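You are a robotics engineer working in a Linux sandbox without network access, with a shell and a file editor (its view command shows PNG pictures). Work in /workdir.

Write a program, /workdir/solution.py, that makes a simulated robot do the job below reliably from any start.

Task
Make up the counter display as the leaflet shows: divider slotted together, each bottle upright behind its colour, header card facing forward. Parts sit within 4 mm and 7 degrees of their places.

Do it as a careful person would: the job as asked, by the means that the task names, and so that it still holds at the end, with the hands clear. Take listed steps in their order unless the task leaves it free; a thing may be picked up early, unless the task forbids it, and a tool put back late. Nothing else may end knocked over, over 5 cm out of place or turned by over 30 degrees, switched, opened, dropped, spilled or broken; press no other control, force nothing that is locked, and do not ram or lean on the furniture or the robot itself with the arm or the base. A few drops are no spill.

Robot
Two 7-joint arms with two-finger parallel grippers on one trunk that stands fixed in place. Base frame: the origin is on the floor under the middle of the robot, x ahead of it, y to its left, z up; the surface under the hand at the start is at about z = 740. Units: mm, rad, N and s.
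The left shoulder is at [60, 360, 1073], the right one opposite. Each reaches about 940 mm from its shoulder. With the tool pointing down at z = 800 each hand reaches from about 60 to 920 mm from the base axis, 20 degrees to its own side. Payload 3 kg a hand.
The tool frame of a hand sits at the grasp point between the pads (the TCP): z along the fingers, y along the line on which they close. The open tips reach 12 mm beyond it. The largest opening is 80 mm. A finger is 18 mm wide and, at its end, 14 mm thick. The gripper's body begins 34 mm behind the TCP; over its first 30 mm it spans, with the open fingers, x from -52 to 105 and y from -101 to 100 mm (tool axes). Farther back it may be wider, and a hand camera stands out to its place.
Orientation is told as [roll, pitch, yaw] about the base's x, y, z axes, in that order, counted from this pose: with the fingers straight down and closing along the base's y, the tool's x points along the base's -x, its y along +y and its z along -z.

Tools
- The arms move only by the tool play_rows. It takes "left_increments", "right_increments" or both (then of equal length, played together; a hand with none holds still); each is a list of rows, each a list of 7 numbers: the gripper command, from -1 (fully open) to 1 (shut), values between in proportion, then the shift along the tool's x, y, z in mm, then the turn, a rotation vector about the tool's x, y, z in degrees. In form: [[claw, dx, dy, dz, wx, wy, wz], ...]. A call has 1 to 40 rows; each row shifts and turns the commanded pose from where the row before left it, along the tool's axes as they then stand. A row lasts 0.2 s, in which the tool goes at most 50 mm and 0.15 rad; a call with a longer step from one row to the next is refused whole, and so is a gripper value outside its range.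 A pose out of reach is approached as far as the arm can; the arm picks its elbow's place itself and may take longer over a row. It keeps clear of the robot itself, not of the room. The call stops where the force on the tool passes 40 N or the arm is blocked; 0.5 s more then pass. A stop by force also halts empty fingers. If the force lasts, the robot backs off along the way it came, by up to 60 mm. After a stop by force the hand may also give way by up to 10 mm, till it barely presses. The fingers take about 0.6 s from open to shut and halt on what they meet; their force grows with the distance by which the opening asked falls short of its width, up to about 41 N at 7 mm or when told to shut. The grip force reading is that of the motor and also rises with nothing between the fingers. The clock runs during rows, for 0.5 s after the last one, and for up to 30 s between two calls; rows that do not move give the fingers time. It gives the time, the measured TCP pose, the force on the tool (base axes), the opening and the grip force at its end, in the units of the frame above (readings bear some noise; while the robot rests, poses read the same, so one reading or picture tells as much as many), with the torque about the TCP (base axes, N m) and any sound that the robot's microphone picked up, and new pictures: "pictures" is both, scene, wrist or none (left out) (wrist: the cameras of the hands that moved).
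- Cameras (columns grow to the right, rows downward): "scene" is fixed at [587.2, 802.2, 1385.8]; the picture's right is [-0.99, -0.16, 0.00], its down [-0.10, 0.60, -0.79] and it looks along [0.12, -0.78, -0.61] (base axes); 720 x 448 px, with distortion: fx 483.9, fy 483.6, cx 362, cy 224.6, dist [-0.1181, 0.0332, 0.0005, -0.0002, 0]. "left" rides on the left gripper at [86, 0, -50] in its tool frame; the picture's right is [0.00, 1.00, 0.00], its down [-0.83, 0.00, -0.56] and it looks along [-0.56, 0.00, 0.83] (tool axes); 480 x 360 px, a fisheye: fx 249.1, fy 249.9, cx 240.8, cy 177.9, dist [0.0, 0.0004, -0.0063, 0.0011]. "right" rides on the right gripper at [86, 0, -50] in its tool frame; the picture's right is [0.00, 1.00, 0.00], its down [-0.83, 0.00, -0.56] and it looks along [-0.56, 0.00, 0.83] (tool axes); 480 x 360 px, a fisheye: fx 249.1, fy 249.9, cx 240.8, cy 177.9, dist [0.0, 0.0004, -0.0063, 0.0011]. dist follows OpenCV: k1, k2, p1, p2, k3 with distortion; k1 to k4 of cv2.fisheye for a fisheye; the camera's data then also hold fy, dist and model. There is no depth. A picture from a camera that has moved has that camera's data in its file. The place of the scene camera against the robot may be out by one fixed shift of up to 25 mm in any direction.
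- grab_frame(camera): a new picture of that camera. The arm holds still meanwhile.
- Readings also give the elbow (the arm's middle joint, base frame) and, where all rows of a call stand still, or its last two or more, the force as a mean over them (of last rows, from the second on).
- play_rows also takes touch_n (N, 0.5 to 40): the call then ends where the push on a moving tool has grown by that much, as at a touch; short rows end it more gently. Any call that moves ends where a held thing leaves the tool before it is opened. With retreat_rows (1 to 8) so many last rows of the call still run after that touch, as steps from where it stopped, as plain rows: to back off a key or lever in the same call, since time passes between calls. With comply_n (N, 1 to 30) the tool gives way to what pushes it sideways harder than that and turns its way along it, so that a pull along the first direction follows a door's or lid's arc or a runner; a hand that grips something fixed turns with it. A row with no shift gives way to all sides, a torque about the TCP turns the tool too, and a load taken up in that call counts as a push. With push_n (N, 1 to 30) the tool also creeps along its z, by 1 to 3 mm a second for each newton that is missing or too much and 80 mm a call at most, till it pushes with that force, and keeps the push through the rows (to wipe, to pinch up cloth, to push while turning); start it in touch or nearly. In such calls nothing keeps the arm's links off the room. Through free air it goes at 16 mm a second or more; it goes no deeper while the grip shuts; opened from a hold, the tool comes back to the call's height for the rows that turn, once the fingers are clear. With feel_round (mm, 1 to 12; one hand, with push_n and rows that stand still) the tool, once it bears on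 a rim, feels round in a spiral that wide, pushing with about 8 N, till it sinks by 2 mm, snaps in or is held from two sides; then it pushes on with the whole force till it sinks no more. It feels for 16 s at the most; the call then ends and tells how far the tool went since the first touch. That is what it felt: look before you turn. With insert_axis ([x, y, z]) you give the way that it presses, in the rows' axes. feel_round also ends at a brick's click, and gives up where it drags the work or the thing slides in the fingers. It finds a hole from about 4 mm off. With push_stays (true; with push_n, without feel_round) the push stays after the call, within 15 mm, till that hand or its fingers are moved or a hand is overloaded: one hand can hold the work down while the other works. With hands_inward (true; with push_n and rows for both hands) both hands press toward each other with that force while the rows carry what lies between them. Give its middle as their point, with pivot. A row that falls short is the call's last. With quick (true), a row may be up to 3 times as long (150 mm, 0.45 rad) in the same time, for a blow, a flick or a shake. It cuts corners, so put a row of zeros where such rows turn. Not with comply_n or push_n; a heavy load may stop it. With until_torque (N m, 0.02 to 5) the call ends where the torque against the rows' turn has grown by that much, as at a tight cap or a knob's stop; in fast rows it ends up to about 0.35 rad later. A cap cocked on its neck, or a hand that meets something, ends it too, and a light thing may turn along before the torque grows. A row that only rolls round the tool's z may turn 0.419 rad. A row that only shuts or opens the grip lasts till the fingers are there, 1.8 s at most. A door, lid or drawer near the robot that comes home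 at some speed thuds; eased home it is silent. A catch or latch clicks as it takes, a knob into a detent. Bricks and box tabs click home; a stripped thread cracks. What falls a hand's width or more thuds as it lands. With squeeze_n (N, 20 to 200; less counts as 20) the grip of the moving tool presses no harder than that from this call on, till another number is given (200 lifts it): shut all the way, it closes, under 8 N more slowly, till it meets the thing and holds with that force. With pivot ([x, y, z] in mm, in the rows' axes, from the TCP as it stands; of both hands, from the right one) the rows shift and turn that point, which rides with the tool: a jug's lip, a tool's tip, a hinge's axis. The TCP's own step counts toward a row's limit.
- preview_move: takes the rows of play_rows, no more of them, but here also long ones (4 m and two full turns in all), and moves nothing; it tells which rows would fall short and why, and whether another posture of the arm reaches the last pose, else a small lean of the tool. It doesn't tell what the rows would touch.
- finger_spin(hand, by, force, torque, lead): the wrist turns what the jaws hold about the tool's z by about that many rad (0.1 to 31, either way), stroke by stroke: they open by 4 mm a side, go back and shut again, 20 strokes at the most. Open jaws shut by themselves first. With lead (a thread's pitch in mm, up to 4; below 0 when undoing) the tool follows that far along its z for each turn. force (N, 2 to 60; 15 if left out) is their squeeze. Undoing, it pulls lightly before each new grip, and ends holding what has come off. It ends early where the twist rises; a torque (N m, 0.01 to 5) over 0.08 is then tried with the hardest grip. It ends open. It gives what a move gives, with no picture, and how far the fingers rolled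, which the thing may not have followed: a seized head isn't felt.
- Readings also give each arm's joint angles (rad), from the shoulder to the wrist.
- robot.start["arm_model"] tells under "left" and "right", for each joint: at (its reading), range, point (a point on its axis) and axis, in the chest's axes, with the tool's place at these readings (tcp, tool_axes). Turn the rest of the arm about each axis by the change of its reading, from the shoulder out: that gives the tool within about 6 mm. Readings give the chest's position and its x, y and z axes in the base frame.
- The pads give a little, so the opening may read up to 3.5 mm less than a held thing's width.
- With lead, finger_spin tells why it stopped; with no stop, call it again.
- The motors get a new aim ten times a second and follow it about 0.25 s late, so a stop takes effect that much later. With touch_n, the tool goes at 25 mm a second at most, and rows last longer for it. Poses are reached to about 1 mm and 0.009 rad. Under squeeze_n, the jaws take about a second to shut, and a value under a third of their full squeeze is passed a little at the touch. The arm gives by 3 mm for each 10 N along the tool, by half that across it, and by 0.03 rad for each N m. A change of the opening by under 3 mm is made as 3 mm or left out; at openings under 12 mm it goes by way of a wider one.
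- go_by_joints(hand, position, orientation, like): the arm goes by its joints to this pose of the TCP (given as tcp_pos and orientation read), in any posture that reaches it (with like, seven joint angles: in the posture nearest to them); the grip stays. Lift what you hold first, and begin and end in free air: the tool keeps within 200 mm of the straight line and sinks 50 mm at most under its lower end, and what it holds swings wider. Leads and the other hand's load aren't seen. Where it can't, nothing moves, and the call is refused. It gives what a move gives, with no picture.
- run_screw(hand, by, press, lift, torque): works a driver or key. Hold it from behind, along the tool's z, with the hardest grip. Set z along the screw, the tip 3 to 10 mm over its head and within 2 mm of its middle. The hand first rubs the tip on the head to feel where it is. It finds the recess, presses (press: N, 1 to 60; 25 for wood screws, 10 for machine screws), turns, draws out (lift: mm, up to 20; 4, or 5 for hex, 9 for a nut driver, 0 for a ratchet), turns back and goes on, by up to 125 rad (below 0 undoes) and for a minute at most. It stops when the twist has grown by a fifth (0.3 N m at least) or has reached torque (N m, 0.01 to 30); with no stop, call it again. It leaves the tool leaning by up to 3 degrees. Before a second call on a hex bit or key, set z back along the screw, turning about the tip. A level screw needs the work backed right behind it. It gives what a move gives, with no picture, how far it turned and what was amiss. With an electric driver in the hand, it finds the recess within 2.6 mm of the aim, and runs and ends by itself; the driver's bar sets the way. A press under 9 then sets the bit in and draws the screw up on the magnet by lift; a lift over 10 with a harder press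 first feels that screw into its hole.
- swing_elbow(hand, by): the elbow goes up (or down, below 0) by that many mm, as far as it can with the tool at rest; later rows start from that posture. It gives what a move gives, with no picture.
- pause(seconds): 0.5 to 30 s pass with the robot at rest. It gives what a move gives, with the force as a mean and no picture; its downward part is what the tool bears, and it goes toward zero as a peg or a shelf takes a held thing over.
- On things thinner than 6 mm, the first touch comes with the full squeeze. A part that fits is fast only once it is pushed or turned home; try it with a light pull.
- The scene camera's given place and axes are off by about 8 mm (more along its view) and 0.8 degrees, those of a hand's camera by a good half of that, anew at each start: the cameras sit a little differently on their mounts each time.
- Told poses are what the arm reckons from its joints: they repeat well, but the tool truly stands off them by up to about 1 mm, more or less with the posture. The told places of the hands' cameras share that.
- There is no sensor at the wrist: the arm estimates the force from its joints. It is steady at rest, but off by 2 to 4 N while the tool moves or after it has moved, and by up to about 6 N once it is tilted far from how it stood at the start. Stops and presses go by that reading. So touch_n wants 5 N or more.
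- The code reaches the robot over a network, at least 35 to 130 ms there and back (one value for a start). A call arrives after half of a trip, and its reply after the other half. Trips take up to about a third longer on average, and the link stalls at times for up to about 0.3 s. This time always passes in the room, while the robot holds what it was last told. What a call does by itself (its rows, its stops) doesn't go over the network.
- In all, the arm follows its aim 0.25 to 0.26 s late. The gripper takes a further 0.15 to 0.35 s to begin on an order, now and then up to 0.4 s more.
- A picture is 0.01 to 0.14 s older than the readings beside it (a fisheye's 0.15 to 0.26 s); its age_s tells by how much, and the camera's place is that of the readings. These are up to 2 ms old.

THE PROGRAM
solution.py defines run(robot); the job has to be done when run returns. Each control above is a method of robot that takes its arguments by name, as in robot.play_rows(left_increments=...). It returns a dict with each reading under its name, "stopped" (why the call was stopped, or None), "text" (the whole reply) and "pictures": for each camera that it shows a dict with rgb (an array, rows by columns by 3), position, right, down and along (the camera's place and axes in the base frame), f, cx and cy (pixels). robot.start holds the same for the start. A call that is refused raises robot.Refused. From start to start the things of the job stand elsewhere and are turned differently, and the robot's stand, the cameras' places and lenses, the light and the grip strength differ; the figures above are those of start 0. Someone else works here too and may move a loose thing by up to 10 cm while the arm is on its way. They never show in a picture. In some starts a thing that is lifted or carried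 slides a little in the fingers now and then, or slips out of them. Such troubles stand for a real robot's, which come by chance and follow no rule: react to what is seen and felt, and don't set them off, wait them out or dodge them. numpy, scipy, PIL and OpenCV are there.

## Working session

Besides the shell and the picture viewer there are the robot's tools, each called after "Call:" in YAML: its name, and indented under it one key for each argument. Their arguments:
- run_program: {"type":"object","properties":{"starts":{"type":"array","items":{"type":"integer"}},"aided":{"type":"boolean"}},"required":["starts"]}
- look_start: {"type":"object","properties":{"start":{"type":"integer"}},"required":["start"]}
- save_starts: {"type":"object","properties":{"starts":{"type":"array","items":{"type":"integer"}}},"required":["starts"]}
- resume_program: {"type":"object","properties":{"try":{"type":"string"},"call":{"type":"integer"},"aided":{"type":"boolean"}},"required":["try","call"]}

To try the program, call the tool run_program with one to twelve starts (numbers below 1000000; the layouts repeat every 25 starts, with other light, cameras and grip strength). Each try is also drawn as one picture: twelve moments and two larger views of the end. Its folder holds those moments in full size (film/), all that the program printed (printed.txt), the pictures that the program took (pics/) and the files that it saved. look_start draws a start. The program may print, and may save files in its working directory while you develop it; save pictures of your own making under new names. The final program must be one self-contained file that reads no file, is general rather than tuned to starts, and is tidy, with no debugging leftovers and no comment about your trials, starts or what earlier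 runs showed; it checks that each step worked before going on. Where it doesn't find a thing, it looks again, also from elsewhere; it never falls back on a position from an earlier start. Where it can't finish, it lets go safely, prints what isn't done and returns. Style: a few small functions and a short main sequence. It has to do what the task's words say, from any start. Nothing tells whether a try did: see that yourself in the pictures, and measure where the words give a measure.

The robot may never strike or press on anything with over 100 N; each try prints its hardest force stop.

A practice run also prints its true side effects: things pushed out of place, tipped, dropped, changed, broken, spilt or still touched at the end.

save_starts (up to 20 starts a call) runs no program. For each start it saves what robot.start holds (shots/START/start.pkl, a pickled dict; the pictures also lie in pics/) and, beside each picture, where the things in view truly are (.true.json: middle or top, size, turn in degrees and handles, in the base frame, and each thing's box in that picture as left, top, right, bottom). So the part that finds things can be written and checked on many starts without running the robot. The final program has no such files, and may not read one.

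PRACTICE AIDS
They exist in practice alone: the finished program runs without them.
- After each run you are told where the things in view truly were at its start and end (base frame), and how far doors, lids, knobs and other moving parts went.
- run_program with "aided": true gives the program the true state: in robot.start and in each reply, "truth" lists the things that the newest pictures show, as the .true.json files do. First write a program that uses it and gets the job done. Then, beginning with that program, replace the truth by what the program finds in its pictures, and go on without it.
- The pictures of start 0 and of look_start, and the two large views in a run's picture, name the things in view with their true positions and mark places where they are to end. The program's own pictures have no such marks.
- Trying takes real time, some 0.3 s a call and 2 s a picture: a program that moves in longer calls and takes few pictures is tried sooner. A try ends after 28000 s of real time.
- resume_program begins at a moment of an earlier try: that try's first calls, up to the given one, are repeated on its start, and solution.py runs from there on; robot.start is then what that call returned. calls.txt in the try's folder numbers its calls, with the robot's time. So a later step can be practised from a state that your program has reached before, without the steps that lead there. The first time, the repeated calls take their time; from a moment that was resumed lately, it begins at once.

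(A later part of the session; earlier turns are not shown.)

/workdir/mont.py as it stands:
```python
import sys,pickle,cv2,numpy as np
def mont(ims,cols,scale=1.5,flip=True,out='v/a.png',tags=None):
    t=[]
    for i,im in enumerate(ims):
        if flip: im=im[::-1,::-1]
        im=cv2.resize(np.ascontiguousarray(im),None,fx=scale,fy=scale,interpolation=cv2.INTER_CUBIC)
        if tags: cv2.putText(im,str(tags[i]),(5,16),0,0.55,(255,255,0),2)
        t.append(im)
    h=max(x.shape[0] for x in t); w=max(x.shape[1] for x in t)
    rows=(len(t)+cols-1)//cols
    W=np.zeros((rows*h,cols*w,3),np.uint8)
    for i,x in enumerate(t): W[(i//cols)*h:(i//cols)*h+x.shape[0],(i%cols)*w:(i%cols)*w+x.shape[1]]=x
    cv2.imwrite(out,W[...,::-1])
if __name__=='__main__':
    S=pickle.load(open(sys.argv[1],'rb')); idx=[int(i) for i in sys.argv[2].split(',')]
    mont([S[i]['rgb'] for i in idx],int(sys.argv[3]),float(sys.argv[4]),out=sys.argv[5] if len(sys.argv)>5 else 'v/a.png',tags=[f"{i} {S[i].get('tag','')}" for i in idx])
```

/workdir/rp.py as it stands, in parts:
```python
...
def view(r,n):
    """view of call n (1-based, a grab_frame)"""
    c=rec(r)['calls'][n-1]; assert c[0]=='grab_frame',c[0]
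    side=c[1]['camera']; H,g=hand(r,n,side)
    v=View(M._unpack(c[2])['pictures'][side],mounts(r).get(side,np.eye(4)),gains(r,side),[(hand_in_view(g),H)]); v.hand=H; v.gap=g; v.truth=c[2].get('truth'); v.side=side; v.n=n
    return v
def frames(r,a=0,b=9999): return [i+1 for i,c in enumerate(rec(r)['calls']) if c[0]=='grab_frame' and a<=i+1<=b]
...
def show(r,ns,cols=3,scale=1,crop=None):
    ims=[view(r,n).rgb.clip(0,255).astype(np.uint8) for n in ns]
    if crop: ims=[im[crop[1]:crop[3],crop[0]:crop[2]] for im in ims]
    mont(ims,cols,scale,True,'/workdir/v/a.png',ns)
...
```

```bash
cd /workdir && sed -n 371,720p src/p7*.py
```

```text
    way = [arm.holding(place @ corner @ pose(end * x, y, z, pitch=end * pitch) @ inverse(corner))
           for x, y, z, pitch in way_in(arm.load, end * slot)]
    arm.go(at_height(way[0], arm.aim[2, 3]), step=15)
    if arm.move(pose(z=10) @ way[0], step=15, touch_n=7):
        arm.move(*np.repeat(way, 3, 0)[2:-2], step=5, touch_n=11 if arm.load is HEADER else 7)
    log('entered', numbers(inverse(place) @ arm.pose @ arm.in_hand))  #D
    if arm.load is SHORT and 30 < height_over(arm, place) < 42:
        for hand in way[-5:]:
            arm.move(hand, step=5, touch_n=7)
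    if height_over(arm, place) < 40:
        work_home(arm, place, way[-1])
    elif arm.load is SHORT and height_over(arm, place) < 53 and not is_upright(inverse(way[-1]) @ arm.pose):
        arm.go(way[1], step=2)
    return height_over(arm, place) < 4


def across_strip(arm):
    """How the brightness changes across the long strip's top between the fingers, in steps of 0.1 mm."""
    view, offsets = arm.look(), np.arange(-80, 81) / 10
    pixels = view.project(apply(arm.pose @ arm.in_hand, grid(np.arange(-24, 40, 2), offsets, [58])))
    return np.gradient(sample(view.smooth, pixels.reshape(-1, len(offsets), 2)).mean((0, 2)))


def stand_free(arm):
    """Lets the long strip come to rest between barely open fingers, until it is seen to stay upright."""
    upright = across_strip(arm)
    for _ in range(4):
        arm.open(0)
        arm.open(4)
        arm.robot.pause(seconds=2)
        arm.open(8)
        shifts = [np.correlate(across_strip(arm), upright, 'same').argmax() - len(upright) // 2 for _ in range(3)]
        log('tilt', shifts)  #D
        if np.abs(shifts).max() < 12 and np.ptp(shifts) < 6:
            return


def insert_card(arm, scene, name):
    """Lowers the held card into its place. If it has slid or is blocked, it is gripped afresh for another try."""
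    box, shape, is_wary = scene.box, CARDS[name], True
    local = easiest(arm, scene, shape, card_places(name))
    for aside in (0, 0, 0, 1, -1, 0, 1, -1):
        view = confirm(arm, scene, box, lookout(arm, box.place @ local))
        has_corner = shape is not LONG and finds_corner(arm, view)
        looks_right = has_corner if shape is HEADER else is_held_deep(arm, view)
        log('looks right', looks_right)  #D
        if looks_right or not is_wary:
            slot, notch = find_notch(arm, scene, view, local) if shape is SHORT else (0, aside * (shape is HEADER))
            box.parts[name] = local
            if lower_card(arm, box.place @ local @ pose(aside, notch), slot):
                if shape is LONG:
                    stand_free(arm)
                return let_go(arm, 16, 35)
            del box.parts[name]
            arm.rise(arm.aim[2, 3] + 65, step=4)
        is_wary = grip_afresh(arm, scene) or looks_right
    raise Unfinished(f"the {name} doesn't go in")


def draw_out(arm, scene, name):
    """Stands the held card straight, so that it doesn't bind in its slot, and lifts it out. The stand has to stay behind."""
    stand, lift = scene.stand, pose(z=25)
    x, y, z, _, pitch, _ = numbers(stand.parts.pop(name))
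    straight = arm.holding(stand.place @ pose(x, y, z, pitch=pitch))
    arm.go(straight, lift @ straight, step=8)
    view = arm.look()
    stayed, came = (measure(arm, scene, stand, view, place)[1] for place in (stand.place, lift @ stand.place))
    log('drawn', stayed, came)  #D
    if came > max(stayed, 0.55):
        arm.move(straight, step=4, touch_n=7)
        let_go(arm, 22, 35)
        raise Setback(f'the {name} is stuck in the stand')


def pick_up(arm, scene, name):
    """Takes up a card that was dropped. A strip is first laid flat; a card that offers no grip is dragged till it does."""
    shape = CARDS[name]
    for _ in range(10):
        place = find_fallen(arm, scene, name)
        if shape is not HEADER and lies_flat(shape, place) and pinch_flat(arm, scene, measure_flat(arm, scene, name, place)):
            return
        if grip := loose_grip(arm, scene, shape, place):
            take_loose(arm, scene, shape, *grip)
            if shape is HEADER:
                return turn_header(arm, scene)
            lay_flat(arm, scene)
        else:
            drag(arm, drag_way(arm, scene, shape, place), 50 if shape is HEADER and lies_flat(shape, place) else 10)
    raise Unfinished(f"the {name} was dropped and can't be picked up")


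def fetch_card(arm, scene, name):
    """Takes a card from the stand, or from where it has fallen."""
    stand = scene.stand
    at_slot = stand.place @ stand.parts.get(name, scene.slots[name]) @ GRIPS[CARDS[name]]
    if name in stand.parts:
        arm.last_held = at_slot
    if apart(arm.last_held, at_slot) < 120 and is_in_slot(arm, scene, name):
        take_card(arm, scene, name)
        draw_out(arm, scene, name)
    else:
        pick_up(arm, scene, name)


def check_card(arm, scene, name):
    box = scene.box
    turn = 45 if arm.twist(box.place @ box.parts[name]) < 0 else -45
    spot = inverse(box.parts[name]) @ pose(yaw=heading(box.parts[name]))
    if not find_card(arm, scene, box, name, box.parts[name], spot, turn, {X: 3, Y: 5, YAW: 2}):
        raise Setback(f"the {name} isn't in its place")


def put_card(arm, scene, name):
    """Lowers a card into the box and checks that it stands in its place."""
    box = scene.box
    if not box.parts:
        keep_box_in_reach(arm, arm.other, scene)
    if not arm.load and name not in box.parts:
        fetch_card(arm, scene, name)
    if arm.load and arm.in_hand[2, 2] < 0.5:
        (turn_header if name == 'header' else turn_upright)(arm, scene)
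    if arm.load:
        insert_card(arm, scene, name)
    check_card(arm, scene, name)


# ---------------------------------------------------------------- the bottles

def grip_bottle(arm, scene, bottle):
    """Grips a loose bottle. One that stands gets a last look from just above it."""
    find_bottle(arm, scene, bottle)
    hand, drawback = bottle_grip(arm, bottle.place, scene.obstacles(but=bottle))
    log('bottle grip', numbers(hand), drawback)  #D
    if drawback > 16:
        raise Setback(f'a {bottle.colour} bottle is out of reach or leaves the hand no room')
    seen = pose(*bottle.place[:3, 3], yaw=heading(hand)) if is_upright(bottle.place) else bottle.place
    thickness = 28.8 if (inverse(seen) @ hand)[2, 3] > 80 else 40
    arm.open(thickness + 19.2)
    arm.travel(hand @ pose(z=45))
    if is_upright(seen):
        measure_bottle(arm, scene, bottle)
        if apart(bottle.place, seen) > 8 or not is_upright(bottle.place):
            raise Setback('a bottle is not where it was')
    close_on(arm, pose(*(bottle.place - seen)[:3, 3]) @ hand, thickness)
    arm.load, arm.in_hand = BOTTLE, inverse(hand) @ seen
    scene.bottles.remove(bottle)
    scene.handled.add(bottle.colour)


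def put_aside(arm, scene, bottle, near, keep_from):
    bottle.place = set_down(arm, scene, near, keep_from)
    scene.bottles.append(bottle)


def awkwardness(arm, scene, bottle):
    return np.inf if arm.load else bottle_grip(arm, bottle.place, scene.obstacles(but=bottle))[1]


def move_bottle(arm, scene, bottle, near, keep_from):
    """Moves a loose bottle to a free spot, with the other hand if that has a much better grip on it."""
    if awkwardness(arm.other, scene, bottle) + 4 < awkwardness(arm, scene, bottle):
        arm = arm.other
    grip_bottle(arm, scene, bottle)
    put_aside(arm, scene, bottle, near, keep_from)


def stand_up(arm, scene, bottle):
    """Stands up a bottle that lies, after moving the neighbours that leave the hand no room."""
    find_bottle(min(arm, arm.other, key=lambda each: each.strain(facing(each, bottle.place))), scene, bottle)
    for other in sorted(scene.bottles, key=lambda each: apart(each.middle(), bottle.middle()))[1:5]:
        if min(awkwardness(each, scene, bottle) for each in (arm, arm.other)) < 3:
            break
        if is_upright(other.place) and apart(other.middle(), bottle.middle()) < 170:
            move_bottle(arm, scene, other, other.place, keep_from=[bottle.middle(), scene.box.place])
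    for _ in range(3):
        if not is_upright(bottle.place):
            move_bottle(arm, scene, bottle, bottle.middle(), keep_from=[scene.box.place])


def nearest_bottle(scene, colour):
    """The distance from the box of the nearest loose bottle of this colour, and that bottle."""
    return min(((apart(each.place, scene.box.place), each) for each in scene.bottles if each.colour == colour),
               key=lambda pair: pair[0], default=(np.inf, None))


def take_bottle(arm, scene, colour):
    """Takes a loose bottle of this colour so that it hangs straight below the hand. Any that have fallen are stood up."""
    for bottle in [each for each in scene.bottles if not is_upright(each.place)]:
        stand_up(arm, scene, bottle)
    _, bottle = nearest_bottle(scene, colour)
    if bottle is None:
        raise Setback(f'no {colour} bottle is in sight')
    if awkwardness(arm, scene, bottle) > 12:
        move_bottle(arm, scene, bottle, bottle.place, keep_from=[scene.box.place])
    for _ in range(4):
        grip_bottle(arm, scene, bottle)
        if is_upright(arm.in_hand):
            return
        put_aside(arm, scene, bottle, bottle.middle(), keep_from=[scene.box.place])
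    raise Setback(f"a {colour} bottle can't be gripped from above")


def hangs_straight(arm, view):
    """Measures how the held bottle sits between the fingers. Tells whether it still hangs straight, by its cap."""
    if arm.gap < 20:
        arm.in_hand = inverse(NOZZLE_GRIP)
        return False
    place, quality = fit(view, BOTTLE, search_edges(view, BOTTLE, arm.pose @ arm.in_hand, {X: 3, Y: 2}), (X, Y))
    if quality < 0.43:
        guesses = (search_edges(view, BOTTLE, arm.pose @ pose(pitch=pitch) @ arm.in_hand, {X: 5, Y: 3, Z: 10})
                   for pitch in range(-16, 17, 4))
        tilted, _ = best(fit(view, BOTTLE, guess, (X, Y, Z, ROLL, PITCH)) for guess in guesses)
        log('bottle free', numbers(inverse(place) @ tilted))  #D
        if abs(numbers(inverse(place) @ tilted)[PITCH]) > 7:
            place = tilted
    arm.in_hand = inverse(arm.pose) @ place
    log('bottle_in_hand', numbers(arm.in_hand), quality)  #D
    return is_upright(arm.in_hand)


def lower_bottle(arm, place):
    """Lowers the held bottle, and a little to each side if it lands on a divider. Tells whether it came down to the floor."""
    for x, y in ((0, 0), (2.5, 0), (-2.5, 0), (0, 2.5), (0, -2.5)):
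        above, low, below = (arm.holding(place @ pose(x, y, z)) for z in (63, 4, -5))
        arm.rise(above[2, 3], step=5)
        if arm.move(above, low, step=5, touch_n=7):
            arm.move(below, step=2, touch_n=5)
        log('seated', numbers(inverse(place) @ arm.pose @ arm.in_hand))  #D
        if not 40 < height_over(arm, place) < 62:
            break
    return height_over(arm, place) < 12


def insert_bottle(arm, scene, cell):
    """Lowers the held bottle into its cell. If it has slid or is blocked, it is stood on the table to be gripped afresh."""
    box = scene.box
    local = easiest(arm, scene, BOTTLE, cell_places(*cell))
    views = (confirm(arm, scene, box, arm.holding(box.place @ local @ pose(z=z))) for z in (130, 70))
    arm.rise(TABLE + GRIPS[BOTTLE][2, 3] + 15)
    if hangs_straight(arm, arm.look()) and all(hangs_straight(arm, view) for view in views):
        box.parts[cell] = local
        if lower_bottle(arm, box.place @ local):
            return let_go(arm, 40, 45)
        del box.parts[cell]
        arm.rise(TABLE + 235, step=10)
    put_aside(arm, scene, Bottle(scene.labels[cell[1]], None), arm.pose, keep_from=[box.place])
    raise Setback("a bottle doesn't go in")


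def put_bottle(arm, scene, cell):
    """Stands a bottle of the colour that the label asks for in this cell, unless one has dropped into it, and checks it."""
    box, colour = scene.box, scene.labels[cell[1]]
    if len(box.parts) < len(CARDS):
        keep_box_in_reach(arm.other, arm, scene)
    if not arm.load and cell not in box.parts:
        if any(map(scene.missing, COLOURS)):
            find_bottles(arm, scene)
        if scene.missing(colour) and is_filled(arm, scene, cell):
            return
        take_bottle(arm, scene, colour)
    if arm.load:
        insert_bottle(arm, scene, cell)
    if not is_filled(arm, scene, cell):
        raise Setback("a bottle isn't in its cell")


def fill_row(arm, scene, row):
    """Fills a row, each time with the bottle that has the shortest way."""
    find_bottles(arm, scene)
    while cells := [(row, column) for column in range(len(COLUMNS)) if (row, column) not in scene.box.parts]:
        persist(put_bottle, arm, scene, min(cells, key=lambda cell: nearest_bottle(scene, scene.labels[cell[1]])[0]))


def bottles_back(arm, scene):
    """Puts back a bottle that isn't needed, if it had to be moved."""
    for bottle in list(scene.bottles):
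        home = scene.homes.get(bottle.colour, bottle.place)
        if bottle.colour in scene.handled and apart(bottle.place, home) > 25:
            move_bottle(arm, scene, bottle, home, keep_from=[])


# ---------------------------------------------------------------- the job

def persist(step, *arguments):
    """Does a step, anew after each setback."""
    for _ in range(10):
        try:
            return step(*arguments)
        except Setback as setback:
            reason = setback
            log('SETBACK', setback)  #D
    raise Unfinished(reason)


def make_up_display(left, right, scene):
    persist(survey, left, right, scene)
    persist(place_box, left, right, scene)
    persist(pull_stand, left, scene)
    scene.labels = persist(read_labels, (left, right), scene)
    log(scene.labels)  #D
    persist(header_aside, left, scene)
    for name in ('long strip', 'short strip 1', 'short strip 2', 'short strip 3'):
        persist(put_card, left, scene, name)
    for row in range(len(ROWS)):
        fill_row(right, scene, row)
    persist(put_card, left, scene, 'header')


def clear_away(arm, scene):
    if arm.load:
        set_down(arm, scene, arm.pose, keep_from=[scene.box.place])
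    arm.park()


def attempt(robot, step, *arguments):
    """Does a step, and says what kept it from its end."""
    try:
        step(*arguments)
    except (Unfinished, Setback, robot.Refused) as reason:
        print(f'Stopped: {reason}.')
        log('STOPPED', reason)  #D


def report(scene):
    cards = [f'the {name}' for name in CARDS if name not in scene.box.parts]
    bottles = len(ROWS) * len(COLUMNS) - sum(part not in CARDS for part in scene.box.parts)
    left_out = cards + [f'{bottles} of the bottles'] * (bottles > 0)
    print(f'Not in the display: {", ".join(left_out)}.' if left_out else 'The display is made up.')


def run(robot):
    left, right, scene = Arm(robot, 'left'), Arm(robot, 'right'), Scene()
    left.other, right.other = right, left
    attempt(robot, make_up_display, left, right, scene)
    for arm in sorted((left, right), key=lambda arm: arm.load is None):
        attempt(robot, clear_away, arm, scene)
    attempt(robot, persist, stand_back, left, scene)
    attempt(robot, persist, bottles_back, right, scene)
    for arm in (left, right):
        attempt(robot, arm.park)
    report(scene)
```

```bash
cd /workdir && cat harness.txt && echo ------- && cat xh.txt && echo ------- && cat xc.txt && echo ------ && cat inj inject.txt && echo ----- && cat t62.py && echo ---- && cat t69.py && cat ed.py off.py
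```

```text
# ======== dev harness
import pickle as _pickle, traceback as _tb, time as _time
np.set_printoptions(suppress=True, linewidth=250, precision=2)
_LOG = []
_REC = None
def _fmt(a):
    if isinstance(a, (float, np.floating)): return '%.2f' % a
    if isinstance(a, np.ndarray): return '[' + ' '.join('%.1f' % v if abs(v) >= 1 or a.ndim == 1 and len(a) in (2, 3, 6) else '%.2f' % v for v in a.ravel()) + ']'
    if isinstance(a, (list, tuple)): return '(' + ' '.join(_fmt(v) for v in a) + ')'
    return str(a)
import warnings as _w; _w.filterwarnings('ignore', 'Gimbal')
def log(*a):
    _LOG.append('%d %s' % (len(_REC.calls) if _REC else 0, ' '.join(_fmt(v) for v in a)))
def snap(arm):
    arm.robot.grab_frame(camera=arm.side)
    log('snap')
def _pack(reply):
    r = dict(reply); r.pop('text', None) if not r.get('stopped') else None
    r['pictures'] = {k: {**p, 'rgb': cv2.imencode('.png', p['rgb'], [cv2.IMWRITE_PNG_COMPRESSION, 1])[1].tobytes()} for k, p in (r.get('pictures') or {}).items()}
    return r
def _unpack(r):
    r = dict(r)
    r['pictures'] = {k: {**p, 'rgb': cv2.imdecode(np.frombuffer(p['rgb'], np.uint8), 1)} for k, p in r['pictures'].items()}
    return r
class _End(BaseException):
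    pass
class _Recorder:
    def __init__(self, robot, old=None, upto=0):
        self.robot, self.old, self.upto, self.calls = robot, old, upto, []
        self.Refused = robot.Refused if robot else type('Refused', (Exception,), {})
        self.start = _unpack(old['start']) if old else robot.start
    def __getattr__(self, name):
        def call(**kw):
            n = len(self.calls)
            if n < self.upto:
                c = self.old['calls'][n]
                assert c[0] == name, (n, c[0], name)
                self.calls.append(c)
                reply = _unpack(c[2])
            else:
                if self.robot is None: raise _End()
                reply = getattr(self.robot, name)(**kw)
                self.calls.append((name, kw, _pack(reply)))
            if 'ound' in reply.get('text', '') and 'sound' in reply.get('text', '').lower(): log('SOUND', [l for l in reply['text'].split('\n') if 'sound' in l.lower()])
            return reply
        return call
_run = run
def run(robot):
    global _REC
    old = _pickle.load(open(_REPLAY[0], 'rb')) if _REPLAY else None
    _REC = _Recorder(robot, old, _REPLAY[1] if _REPLAY else 0)
    t0 = _time.process_time()
    try:
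        _run(_REC)
    except Exception:
        log(_tb.format_exc()); print(_tb.format_exc()[-60:])
    finally:
        log('cpu', _time.process_time() - t0)
        open('log.txt', 'w').write('\n'.join(_LOG) + '\n')
        _pickle.dump({'start': _pack(_REC.start), 'calls': _REC.calls}, open('rec.pkl', 'wb'))
-------
# repeated forced drops of held cards (practice only)
import random as _random
_N = [0]; _COUNT = {}; _LIMIT = 1; _WHICH = ('header',); _SEED = 0; _FRACTION = (0.3, 1.3)
def tru(arm, key):
    key = {'h': 'header', 'l': 'long', 's': 'short'}[key[0]]
    r = arm.robot.grab_frame(camera='scene'); ts = [t for t in r.get('truth') or [] if key in t['name']]
    if ts: log('truth', [(np.array(t['centre']), t['yaw'], t['tilt']) for t in ts])
_insert = insert_card
def insert_card(arm, scene, name):
    if name not in _WHICH or _COUNT.get(name, 0) >= _LIMIT: return _insert(arm, scene, name)
    _N[0] += 1; _COUNT[name] = _COUNT.get(name, 0) + 1; _random.seed(_SEED * 100 + _N[0] + 1000 * int(scene.stand.home[0, 3] / 5)); f = _random.uniform(*_FRACTION)
    local = easiest(arm, scene, arm.load, card_places(name))
    target = lookout(arm, scene.box.place @ local)
    arm.other.park(); path = [arm.aim]
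    for t in (*low_way(arm, scene, target), target): path += arm.way(path[-1], t, 25)
    k = min(int(f * len(path)), len(path) - 1); tilt = pose(pitch=-np.sign(GRIPS[arm.load][0, 3]) * _random.choice((0, 1, 1)) * _random.uniform(0, 25 if arm.load is HEADER else 45))
    arm.go(*path[1:k + 1], pose(z=8) @ path[k] @ tilt, step=25)
    arm.load = None; arm.claw = 0.7
    arm.move(path[min(k + 1, len(path) - 1)] @ tilt, step=6); arm.robot.pause(seconds=1); arm.rise(arm.aim[2, 3] + 60)
    log('FORCED', name, f, numbers(inverse(scene.box.place) @ arm.last_held)); tru(arm, name)
    raise Setback('forced')
def persist(step, *arguments):
    for _ in range(10 + 3 * _LIMIT):
        try: return step(*arguments)
        except Setback as setback: reason = setback; log('SETBACK', setback)
    raise Unfinished(reason)
def stand_back(*a): pass
-------
# cards only
def fill_row(arm, scene, row): pass
------
#!/bin/bash
# inj RUN N "python overrides" harness files...
d=$(ls -d /workdir/runs/$1* | head -1); n=$2; o=$3; shift 3
(cat inject.txt "$@"; echo "_FROM = ('$d', $n)"; echo -e "$o") > xx.txt
X=xx.txt python build.py $(basename $d) $n && echo $(basename $d) $n
# take over the state of an earlier run's own program at a call (practice only)
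import types as _types
def _inject(left, right, scene, path, n):
    m = _types.ModuleType('old'); exec(compile(open(path + '/solution.py').read(), 'old', 'exec'), m.__dict__)
    old, got, f = _pickle.load(open(path + '/rec.pkl', 'rb')), {}, m.make_up_display
    def g(*a): got['s'] = a; f(*a)
    m.make_up_display = g; m._REC = m._Recorder(None, old, n)
    m.print = lambda *a: None
    try: m._run(m._REC)
    except m._End: pass
    shapes = {id(getattr(m, k)): globals()[k] for k in ('SHORT', 'LONG', 'HEADER', 'BOTTLE')}
    for new, was in zip((left, right), got['s']):
        for k in ('mount', 'gains', 'claw', 'in_hand', 'pose', 'gap', 'aim'): setattr(new, k, getattr(was, k))
        new.last_held = getattr(was, 'last_held', got['s'][0].pose); new.load = shapes.get(id(was.load))
    o = got['s'][2]
    for a, b in ((scene.box, o.box), (scene.stand, o.stand)): a.place, a.home, a.settled, a.parts, a.shifted = b.place, b.home, b.settled, b.parts, b.shifted
    scene.bottles = [Bottle(b.colour, b.place) for b in o.bottles]
    for k in ('slots', 'misses', 'handled', 'homes', 'labels', 'spots', 'fixtures', 'bounds'): setattr(scene, k, getattr(o, k))
    left_y = max(o.stand.home[1, 3], (o.stand.home @ pose(0, 110))[1, 3], (o.stand.home @ pose(0, -110))[1, 3])
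    scene.edge, scene.end = table_corner([View(_unpack(c[2])['pictures'][a.side], a.mount, a.gains, []) for c in old['calls'][:60] for a in (left, right) if c[0] == 'grab_frame' and c[1]['camera'] == a.side], scene.spots[0, 0], left_y); log('edge', scene.edge, scene.end)
    scene.spots = grid(np.unique(scene.spots[:, 0]), np.arange(scene.spots[0, 1], scene.end - 70, 15))
    _REC.calls[:] = old['calls'][:n]
def make_up_display(left, right, scene):
    _inject(left, right, scene, *_FROM); _AFTER(left, right, scene)
    for name in ('long strip', 'short strip 1', 'short strip 2', 'short strip 3'):
        if name not in scene.box.parts: persist(put_card, left, scene, name)
    for row in range(len(ROWS)):
        if any((row, c) not in scene.box.parts for c in range(4)): fill_row(right, scene, row)
    persist(put_card, left, scene, 'header')
_AFTER = lambda *a: None
-----
from rp import *
import os,time
def getstate(r,n):
    f=f'st_{r}_{n}.pk2'
    if not os.path.exists(f):
        sc=state(r,n); pickle.dump(dict(box=(sc.box.place,sc.box.parts),stand=(sc.stand.place,sc.stand.parts),bottles=[(b.colour,b.place) for b in sc.bottles],fix=sc.fixtures,spots=sc.spots),open(f,'wb'))
    d=pickle.load(open(f,'rb')); sc=Scene(); sc.box.place,sc.box.parts=d['box']; sc.stand.place,sc.stand.parts=d['stand']; sc.bottles=[Bottle(*b) for b in d['bottles']]; sc.fixtures,sc.spots=d['fix'],d['spots']; return sc
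CASES=[('048_start229',LONG),('045_start224',LONG),('048_start238',HEADER),('042_start206',HEADER),('043_start205',HEADER),('054_start228',HEADER),('045_start221',SHORT),('044_start211',LONG),('040_start39',SHORT)]
def case(r):
    n=int([l for l in open(rundir(r)+'/log.txt') if ' fallen ' in l][0].split()[0])
    return n,getstate(r,n-1),[view(r,k) for k in frames(r,n-24,n)[-8:]]
if __name__=='__main__':
    for r,sh in CASES:
        try:
            n,sc,vs=case(r); print(r,n,list(sc.box.parts)[:5],list(sc.stand.parts),[l.strip()[:90] for l in open(rundir(r)+'/log.txt') if ' fallen ' in l][0])
        except Exception as e: print(r,repr(e))
----
from rp import *
from t62 import getstate
def fake(side):
    a=Arm.__new__(Arm); a.side=side; a.outward=1 if side=='left' else -1; a.shoulder=np.array([60,360*a.outward,1073]); return a
sc=getstate('064_start248',152); sc.edge=521
l,r=fake('left'),fake('right'); l.other=r; l.load=LONG; l.aim=hand('064_start248',152,'left')[0]; l.in_hand=inverse(GRIPS[LONG])
print(sc.spots[0],sc.spots[-1])
obs=sc.obstacles(); lane=np.array([pose(x,0,32) for x in (-88.5,0,88.5)])
for x in (570,600,630,660,700):
  row=[]
  for y in range(-60,540,60):
    sight=facing(r,pose(x,y,TABLE)); place,eye=sight@pose(yaw=-100),sight@pose(-250,0,260,pitch=-30)
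    row.append('%d:%d/%d'%(y,r.strain(eye),trouble(l,place@lane,obs,210).max()))
  print(x,' '.join(row))
def sub(f,a,b,cnt=1):
    f='/workdir/src/'+f; s=open(f).read(); assert a in s,(f,a); open(f,'w').write(s.replace(a,b,cnt))
def cut(f,a,b,new):
    f='/workdir/src/'+f; s=open(f).read(); i=s.index(a); j=s.index(b,i) if b else len(s); open(f,'w').write(s[:i]+new+s[j:])
P1,P2,P3,P4,P5,P6,P7='p1_geom.py p2_shapes.py p3_vision.py p4_arm.py p5_plan.py p6_find.py p7_job.py'.split()
# run solution.py offline over its replay, up to the first live call
import types,sys
m=types.ModuleType('s'); exec(compile(open('/workdir/solution.py').read(),'s','exec'),m.__dict__)
import pickle
r=sys.argv[1] if len(sys.argv)>1 else None
import glob
old=pickle.load(open(glob.glob(f'/workdir/runs/{r}*')[0]+'/rec.pkl' if r else m._REPLAY[0],'rb'))
m._REC=m._Recorder(None,old,int(sys.argv[2]) if r else m._REPLAY[1])
try: m._run(m._REC)
except m._End: pass
print('\n'.join(l[:150] for l in m._LOG[-6:]))
```

```bash
cd /workdir && ls runs | tail -30; cat sm; cat lg; cat rp.py; ls runs/067_start248 runs/067_start248/film
```

```text
052_start230
053_start230
054_start228
055_start228
056_start229
057_start228
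058_start228
059_start228
060_start228
061_start228
062_start228
063_start228
064_start240
064_start241
064_start242
064_start243
064_start244
064_start245
064_start246
064_start247
064_start248
064_start249
064_start250
064_start251
065_start249
066_start249
067_start240
067_start243
067_start246
067_start248
#!/bin/bash
for d in /workdir/runs/$1*; do echo "== $(basename $d)"; grep -e SETBACK -e STOPPED -e MISSED -e Error -e "from side" -e FORCED -e " truth" -e "loose grip" -e " drag " -e pinch -e quarters -e cpu $d/log.txt | grep -v "SETBACK forced" | cut -c1-${W:-130}; done
#!/bin/bash
# lg run from to [all]
f=$(ls -d /workdir/runs/$1* | head -1)/log.txt
awk -v a=${2:-0} -v b=${3:-9999} '$1+0>=a && $1+0<=b' $f | if [ -n "$4" ]; then cat; else grep -v -e '^[0-9]*   [lr] .* $' -e 'snap$' -e 'changed by as much'; fi | sed -e 's/stopped in row \([0-9]*\) ([a-z ]*): the force on the tool changed.*/TOUCH \1/' | cut -c1-${W:-170}
"""offline replay helpers"""
import sys,glob,pickle,types,numpy as np,cv2
from mont import mont
def module(src=None):
    src=src or ''.join(open(f).read() for f in sorted(glob.glob('/workdir/'+__import__('os').environ.get('SRC','src')+'/p*.py')))+open('/workdir/harness.txt').read()+'_REPLAY=None\n'
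    m=types.ModuleType('sol'); exec(compile(src,'sol','exec'),m.__dict__); return m
M=module()
globals().update({k:v for k,v in M.__dict__.items() if not k.startswith('__')})
def rundir(r): return sorted(glob.glob(f'/workdir/runs/{r}*'))[0]
_c={}
def rec(r):
    if r not in _c: _c.clear(); _c[r]=pickle.load(open(rundir(r)+'/rec.pkl','rb'))
    return _c[r]
def mounts(r):
    out=[]
    for l in open(rundir(r)+'/log.txt'):
        if ' mount [' in l: out.append(pose(*map(float,l.split('[')[1].split(']')[0].split())))
    return dict(zip(('right','left'),out))
def hand(r,n,side):
    for c in rec(r)['calls'][:n][::-1]:
        if side+'_tcp_pos' in c[2]: return pose(*c[2][side+'_tcp_pos'],*np.degrees(c[2][side+'_orientation'])),c[2][side+'_finger_gap']
_g={}
def gains(r,side):
    if (r,side) not in _g: _g[r,side]=white_balance(M._unpack(rec(r)['start'])['pictures'][side]['rgb'])
    return _g[r,side]
def view(r,n):
    """view of call n (1-based, a grab_frame)"""
    c=rec(r)['calls'][n-1]; assert c[0]=='grab_frame',c[0]
    side=c[1]['camera']; H,g=hand(r,n,side)
    v=View(M._unpack(c[2])['pictures'][side],mounts(r).get(side,np.eye(4)),gains(r,side),[(hand_in_view(g),H)]); v.hand=H; v.gap=g; v.truth=c[2].get('truth'); v.side=side; v.n=n
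    return v
def frames(r,a=0,b=9999): return [i+1 for i,c in enumerate(rec(r)['calls']) if c[0]=='grab_frame' and a<=i+1<=b]
def overlay(v,items,scale=3,crop=True,blockers=(),pad=15,draw=True):
    im=cv2.resize(v.rgb.clip(0,255).astype(np.uint8),None,fx=scale,fy=scale,interpolation=cv2.INTER_CUBIC); al=[]
    for k,(sh,pl) in enumerate(items):
        p,_=v.outline(sh,pl,blockers)
        if not len(p): continue
        uv=(v.project(apply(pl,p))+0.5)*scale-0.5; al.append(uv)
        if draw:
          for u in uv: cv2.circle(im,(int(u[0]*16),int(u[1]*16)),16,[(255,0,0),(0,255,255),(255,0,255)][k%3],-1,cv2.LINE_AA,4)
    if crop and al:
        al=np.concatenate(al); a=np.maximum(al.min(0)-pad*scale,0).astype(int); b=(al.max(0)+pad*scale).astype(int); im=im[a[1]:b[1],a[0]:b[0]]
    return im
def show(r,ns,cols=3,scale=1,crop=None):
    ims=[view(r,n).rgb.clip(0,255).astype(np.uint8) for n in ns]
    if crop: ims=[im[crop[1]:crop[3],crop[0]:crop[2]] for im in ims]
    mont(ims,cols,scale,True,'/workdir/v/a.png',ns)
def truth(r,n,key):
    return [(t['name'],t['centre'],t['yaw'],t['tilt']) for t in rec(r)['calls'][n-1][2].get('truth') or [] if key in t['name']]
if __name__=='__main__':
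    a=sys.argv; ns=[int(x) for x in a[2].split(',')] if '-' not in a[2] else frames(a[1],*map(int,a[2].split('-')))
    show(a[1],ns,int(a[3]) if len(a)>3 else 3,float(a[4]) if len(a)>4 else 1,list(map(int,a[5].split(','))) if len(a)>5 else None)
def state(r,n):
    """(left,right,scene) of the run's own program after n calls, recast into the current code's classes"""
    src=open(rundir(r)+'/solution.py').read(); m=module(src); old=rec(r); got={}
    f=m.make_up_display
    def g(l,rr,sc): got['s']=l,rr,sc; f(l,rr,sc)
    m.make_up_display=g; m._REC=m._Recorder(None,old,n)
    try: m._run(m._REC)
    except m._End: pass
    l,rr,o=got['s']; sc=Scene()
    for a,b in((sc.box,o.box),(sc.stand,o.stand)): a.place,a.home,a.settled,a.parts=b.place,b.home,b.settled,b.parts
    sc.bottles=[Bottle(b.colour,b.place) for b in o.bottles]; sc.labels,sc.spots,sc.fixtures=o.labels,o.spots,o.fixtures
    return sc
runs/067_start248:
calls.txt
film
film.png
log.txt
pics
printed.txt
rec.pkl
solution.py

runs/067_start248/film:
00_0s.png
01_18s.png
02_30s.png
03_52s.png
04_81s.png
05_105s.png
06_118s.png
07_141s.png
08_167s.png
09_188s.png
10_217s.png
11_255s.png
```

```bash
cd /workdir && W=170 ./sm 067; python - <<'E'
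from rp import *
ims=[]
for r,n in (('067_start248',130),('067_start243',151),('067_start246',130),('067_start240',363),('067_start240',200)):
    f=frames(r,n+1,n+20)
    for k in (f[1],f[3]):
        try: ims.append(view(r,k).rgb.clip(0,255).astype(np.uint8))
        except Exception as e: print(r,k,e)
mont(ims,4,0.9,True,'/workdir/v/a.png',list(range(len(ims))))
E
```

```text
== 067_start240
129 FORCED long strip 1.14 [1.2 -77.8 239.5 -0.1 -23.3 -0.2]
130 truth (([575.0 63.0 769.0] -138.00 1))
170 loose grip 1.49 [0.0 0.0 58.0 0.0 0.0 0.0] 3 16 22 0.00 0.00 of 1344
229 pinch [19.2 22.6 0.00 0.00]
241 SETBACK a grip missed
287 pinch [13.7 17.7 0.00 0.00]
362 FORCED short strip 1 0.31 [-89.1 -130.4 128.7 0.1 -0.4 46.8]
363 truth (([548.0 163.0 753.0] -87.00 115) ([644.0 179.0 777.0] -99.00 0) ([698.0 171.0 777.0] -99.00 0))
419 drag [548.6 162.2 0.00 507.0 193.1 0.00 507.0 193.1 0.00]
466 STOPPED a card was dropped where the hand has no grip on it
468 cpu 80.27
== 067_start243
150 FORCED long strip 0.59 [1.7 55.0 256.7 0.2 -22.4 -126.6]
151 truth (([723.0 128.0 741.0] 180.00 90))
196 pinch [19.0 13.9 13.9 19.0]
196 STOPPED a card was dropped where the hand has no grip on it
198 cpu 42.87
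== 067_start246
129 FORCED long strip 1.14 [1.2 -78.5 240.0 0.2 -23.3 -0.3]
130 truth (([639.0 164.0 741.0] 175.00 90))
175 pinch [7.0 7.0 7.0 7.0]
187 SETBACK a grip missed
233 pinch [7.0 7.0 7.0 7.0]
245 SETBACK a grip missed
291 pinch [7.0 7.0 7.0 7.0]
303 SETBACK a grip missed
349 pinch [7.0 7.0 7.0 7.0]
361 SETBACK a grip missed
407 pinch [7.0 7.0 7.0 7.0]
419 SETBACK a grip missed
465 pinch [7.0 7.0 7.0 7.0]
477 SETBACK a grip missed
523 pinch [7.0 7.0 7.0 7.0]
535 SETBACK a grip missed
581 pinch [13.1 14.9 14.9 13.1]
581 STOPPED a card was dropped where the hand has no grip on it
583 cpu 94.90
== 067_start248
129 FORCED long strip 0.93 [0.5 71.4 249.0 -0.0 -13.9 0.2]
130 truth (([720.0 141.0 766.0] -73.00 44))
170 STOPPED a card was dropped where the hand has no grip on it
172 cpu 42.96
```

View /workdir/v/a.png

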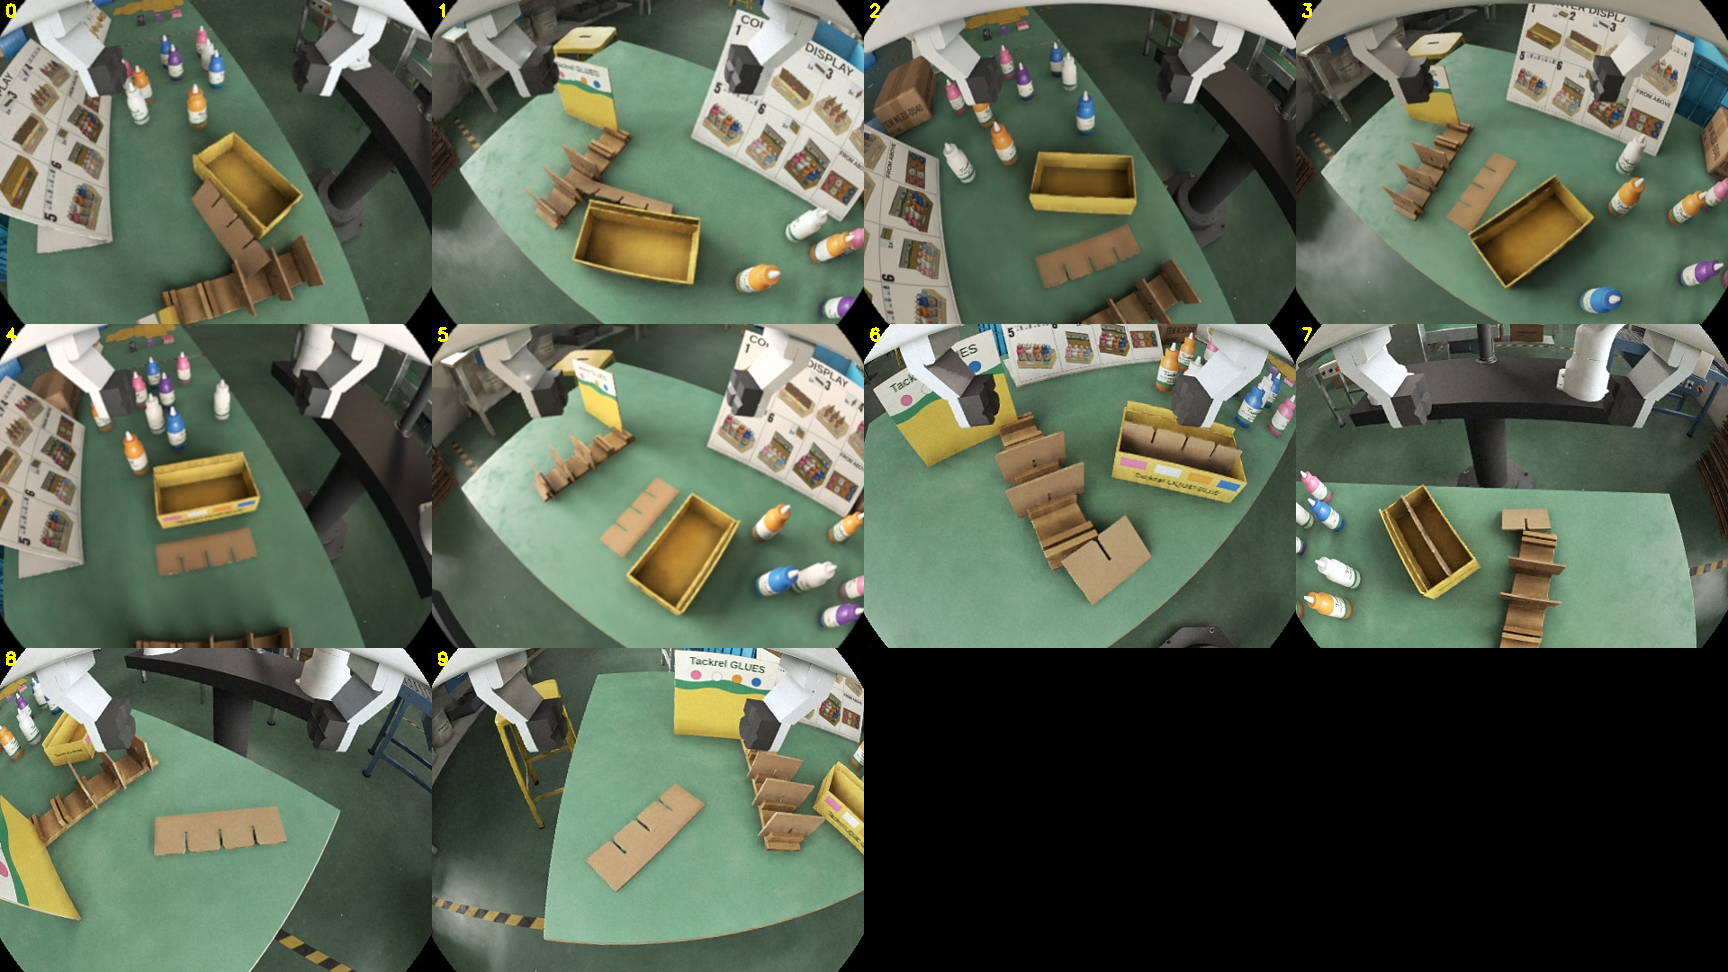

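```bash
cd /workdir && W=200 ./lg 067_start240 220 300 all | grep -v swing | tail -42; python - <<'E'
from rp import *
r='067_start240'
print(frames(r,225,245),frames(r,283,305))
show(r,frames(r,226,250)[:3]+frames(r,284,305)[:3],3,1.2)
E
```

```text
229 sides (0.91 0.79)
229 pinch [19.2 22.6 0.00 0.00]
230   l [616.5 381.7 900.2 0.0 -0.1 2.2] e [0.1 0.6 -0.6 0.1 -0.2 -0.1] g 76.00 F (-0.50 -0.70 1.00) 
231   l [616.5 381.9 990.0 0.1 -0.1 2.2] e [-0.0 0.0 -0.0 0.1 -0.3 -0.1] g 76.00 F (-1.00 -0.80 0.40) 
233   l [631.7 365.7 822.0 0.0 0.0 -46.8] e [0.1 0.3 0.0 0.0 0.0 0.0] g 76.00 F (0.10 0.50 1.70) 
235 confirm long strip [616.7 381.5 133.2] moved [-0.1 0.1 0.0] 0.84
236   l [631.7 365.5 760.0 0.0 0.0 -46.8] e [-0.7 0.2 0.0 0.0 0.0 0.0] g 76.00 F (-0.30 -1.40 1.70) 
237   l [631.7 365.5 747.0 0.0 0.0 -46.8] e [0.2 0.8 8.2 0.0 0.0 0.0] g 76.00 F (-0.50 -0.80 2.40) TOUCH 9
238   l [632.5 365.9 755.7 0.0 0.0 -46.8] e [0.0 0.0 -0.5 0.0 0.0 -0.0] g 76.00 F (-0.40 -0.90 2.30) 
239   l [632.5 365.9 755.6 0.0 0.0 -46.8] e [0.0 -0.1 -0.4 0.0 0.0 -0.0] g 0.00 F (-0.40 -1.00 1.80) 
240   l [632.5 365.9 755.5 0.0 0.0 -46.8] e [0.0 -0.1 -0.3 0.0 0.0 0.0] g 76.40 F (-0.30 -1.20 1.80) 
241   l [632.5 365.9 815.4 0.0 0.0 -46.8] e [-0.7 -0.1 -0.1 0.0 0.0 0.0] g 76.40 F (-0.10 -1.50 -0.70) 
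241 SETBACK a grip missed
242   l [632.3 366.0 990.0 0.0 0.0 -46.8] e [-0.4 -0.6 0.2 0.0 0.0 0.0] g 76.40 F (0.30 0.20 1.50) 
243   l [632.1 365.9 990.0 0.0 0.0 -46.8] e [-0.2 -0.1 0.4 0.0 0.0 0.0] g 80.20 F (0.70 -0.30 1.70) 
258 fallen [563.3 425.5 739.6 -92.2 -0.2 -46.7] 1.06
260   l [633.2 428.4 960.0 0.0 0.0 -177.6] e [-0.0 0.1 0.0 0.1 0.0 -0.3] g 80.20 F (-0.40 -1.00 1.30) 
263   l [633.3 428.4 990.0 0.0 0.0 -177.7] e [-0.3 -0.3 0.4 -0.0 -0.0 -0.2] g 80.20 F (0.10 -0.30 0.10) 
265   l [584.5 492.2 960.0 0.0 0.0 -107.6] e [0.1 -0.3 0.3 0.0 0.0 -0.1] g 80.20 F (-0.10 -1.40 1.70) 
268   l [584.4 492.2 990.0 0.0 0.0 -107.6] e [-0.3 0.0 -0.7 0.0 0.0 -0.1] g 80.20 F (-0.80 -0.40 0.30) 
270   l [507.8 468.2 960.0 0.0 0.0 -37.6] e [0.2 -0.2 0.1 -0.1 0.1 -0.1] g 80.20 F (-0.70 -1.20 1.20) 
273   l [507.9 468.1 990.0 -0.0 0.0 -37.6] e [0.1 0.2 0.0 -0.1 0.1 -0.1] g 80.20 F (-0.10 -1.10 0.90) 
275   l [504.2 387.9 960.0 0.0 0.0 32.4] e [0.1 -0.4 0.3 -0.3 -0.2 -0.2] g 80.20 F (-0.20 0.00 1.80) 
278   l [504.3 387.9 990.0 -0.1 -0.0 32.4] e [-0.1 0.1 -0.5 -0.2 -0.1 -0.0] g 80.20 F (0.40 -1.20 0.10) 
280   l [578.4 357.1 960.0 0.0 0.0 102.4] e [0.2 0.2 0.3 -0.3 0.1 -0.0] g 80.20 F (-0.50 -0.30 1.40) 
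282 fallen [563.6 425.5 741.0 90.3 0.2 133.3] 1.30
283   l [578.3 357.1 990.0 -0.1 0.0 102.4] e [0.2 -0.2 -0.4 -0.2 0.1 -0.0] g 80.20 F (0.60 -0.70 0.00) 
285   l [563.6 425.5 900.0 0.0 0.0 7.4] e [0.1 -0.1 0.2 0.0 -0.3 -0.3] g 80.20 F (0.50 -1.30 1.70) 
287 confirm long strip [563.5 425.5 133.2] moved [0.1 0.0 -0.1] 0.95
287 sides (0.93 0.78)
287 pinch [13.7 17.7 0.00 0.00]
288   l [563.6 425.5 900.0 0.0 -0.1 7.3] e [-0.2 0.1 -0.0 -0.0 -0.0 -0.2] g 76.00 F (0.60 0.20 0.70) 
289   l [563.6 425.5 990.0 0.0 -0.1 7.3] e [-0.7 0.1 -0.6 -0.0 -0.0 -0.2] g 76.00 F (1.10 -1.00 0.00) 
291   l [578.6 409.5 822.0 0.0 0.0 -46.8] e [-0.1 0.4 0.7 -0.1 0.0 0.0] g 76.00 F (-0.50 -0.70 2.00) 
293 confirm long strip [563.4 425.3 133.2] moved [-0.1 0.3 0.0] 0.89
294   l [578.4 409.2 760.0 0.0 0.0 -46.8] e [-0.2 0.3 -0.5 -0.1 0.0 -0.0] g 76.00 F (-0.40 -0.70 1.20) 
295   l [578.4 409.2 747.0 0.0 0.0 -46.8] e [0.2 1.0 5.2 -0.1 0.0 -0.0] g 76.00 F (0.60 -0.50 2.40) TOUCH 11
296   l [579.3 409.8 752.7 -0.1 0.0 -46.8] e [0.0 -0.0 -0.4 -0.0 0.0 0.0] g 76.00 F (0.60 -0.60 2.40) 
297   l [579.3 409.8 752.6 -0.1 0.0 -46.8] e [0.1 0.1 -0.3 -0.0 0.0 0.0] g 57.00 F (0.80 -0.60 2.20) 
298   l [520.0 60.0 1010.0 0.0 0.0 -90.0] e [0.8 -0.2 -1.0 0.3 -0.1 0.2] g 57.00 F (0.30 -0.30 1.10) 
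299   r [399.7 -500.5 1060.4 0.1 -0.2 -0.1] e [0.8 0.4 -0.0 -0.1 0.1 0.1] g 24.30 F (-0.40 -2.00 -0.80) 
300   r [503.3 -48.4 998.6 89.9 -0.3 0.2] e [-0.5 -0.4 -0.4 0.1 0.2 -0.2] g 24.30 F (-0.60 -3.30 -2.00) 
[229, 235] [287, 293]
```

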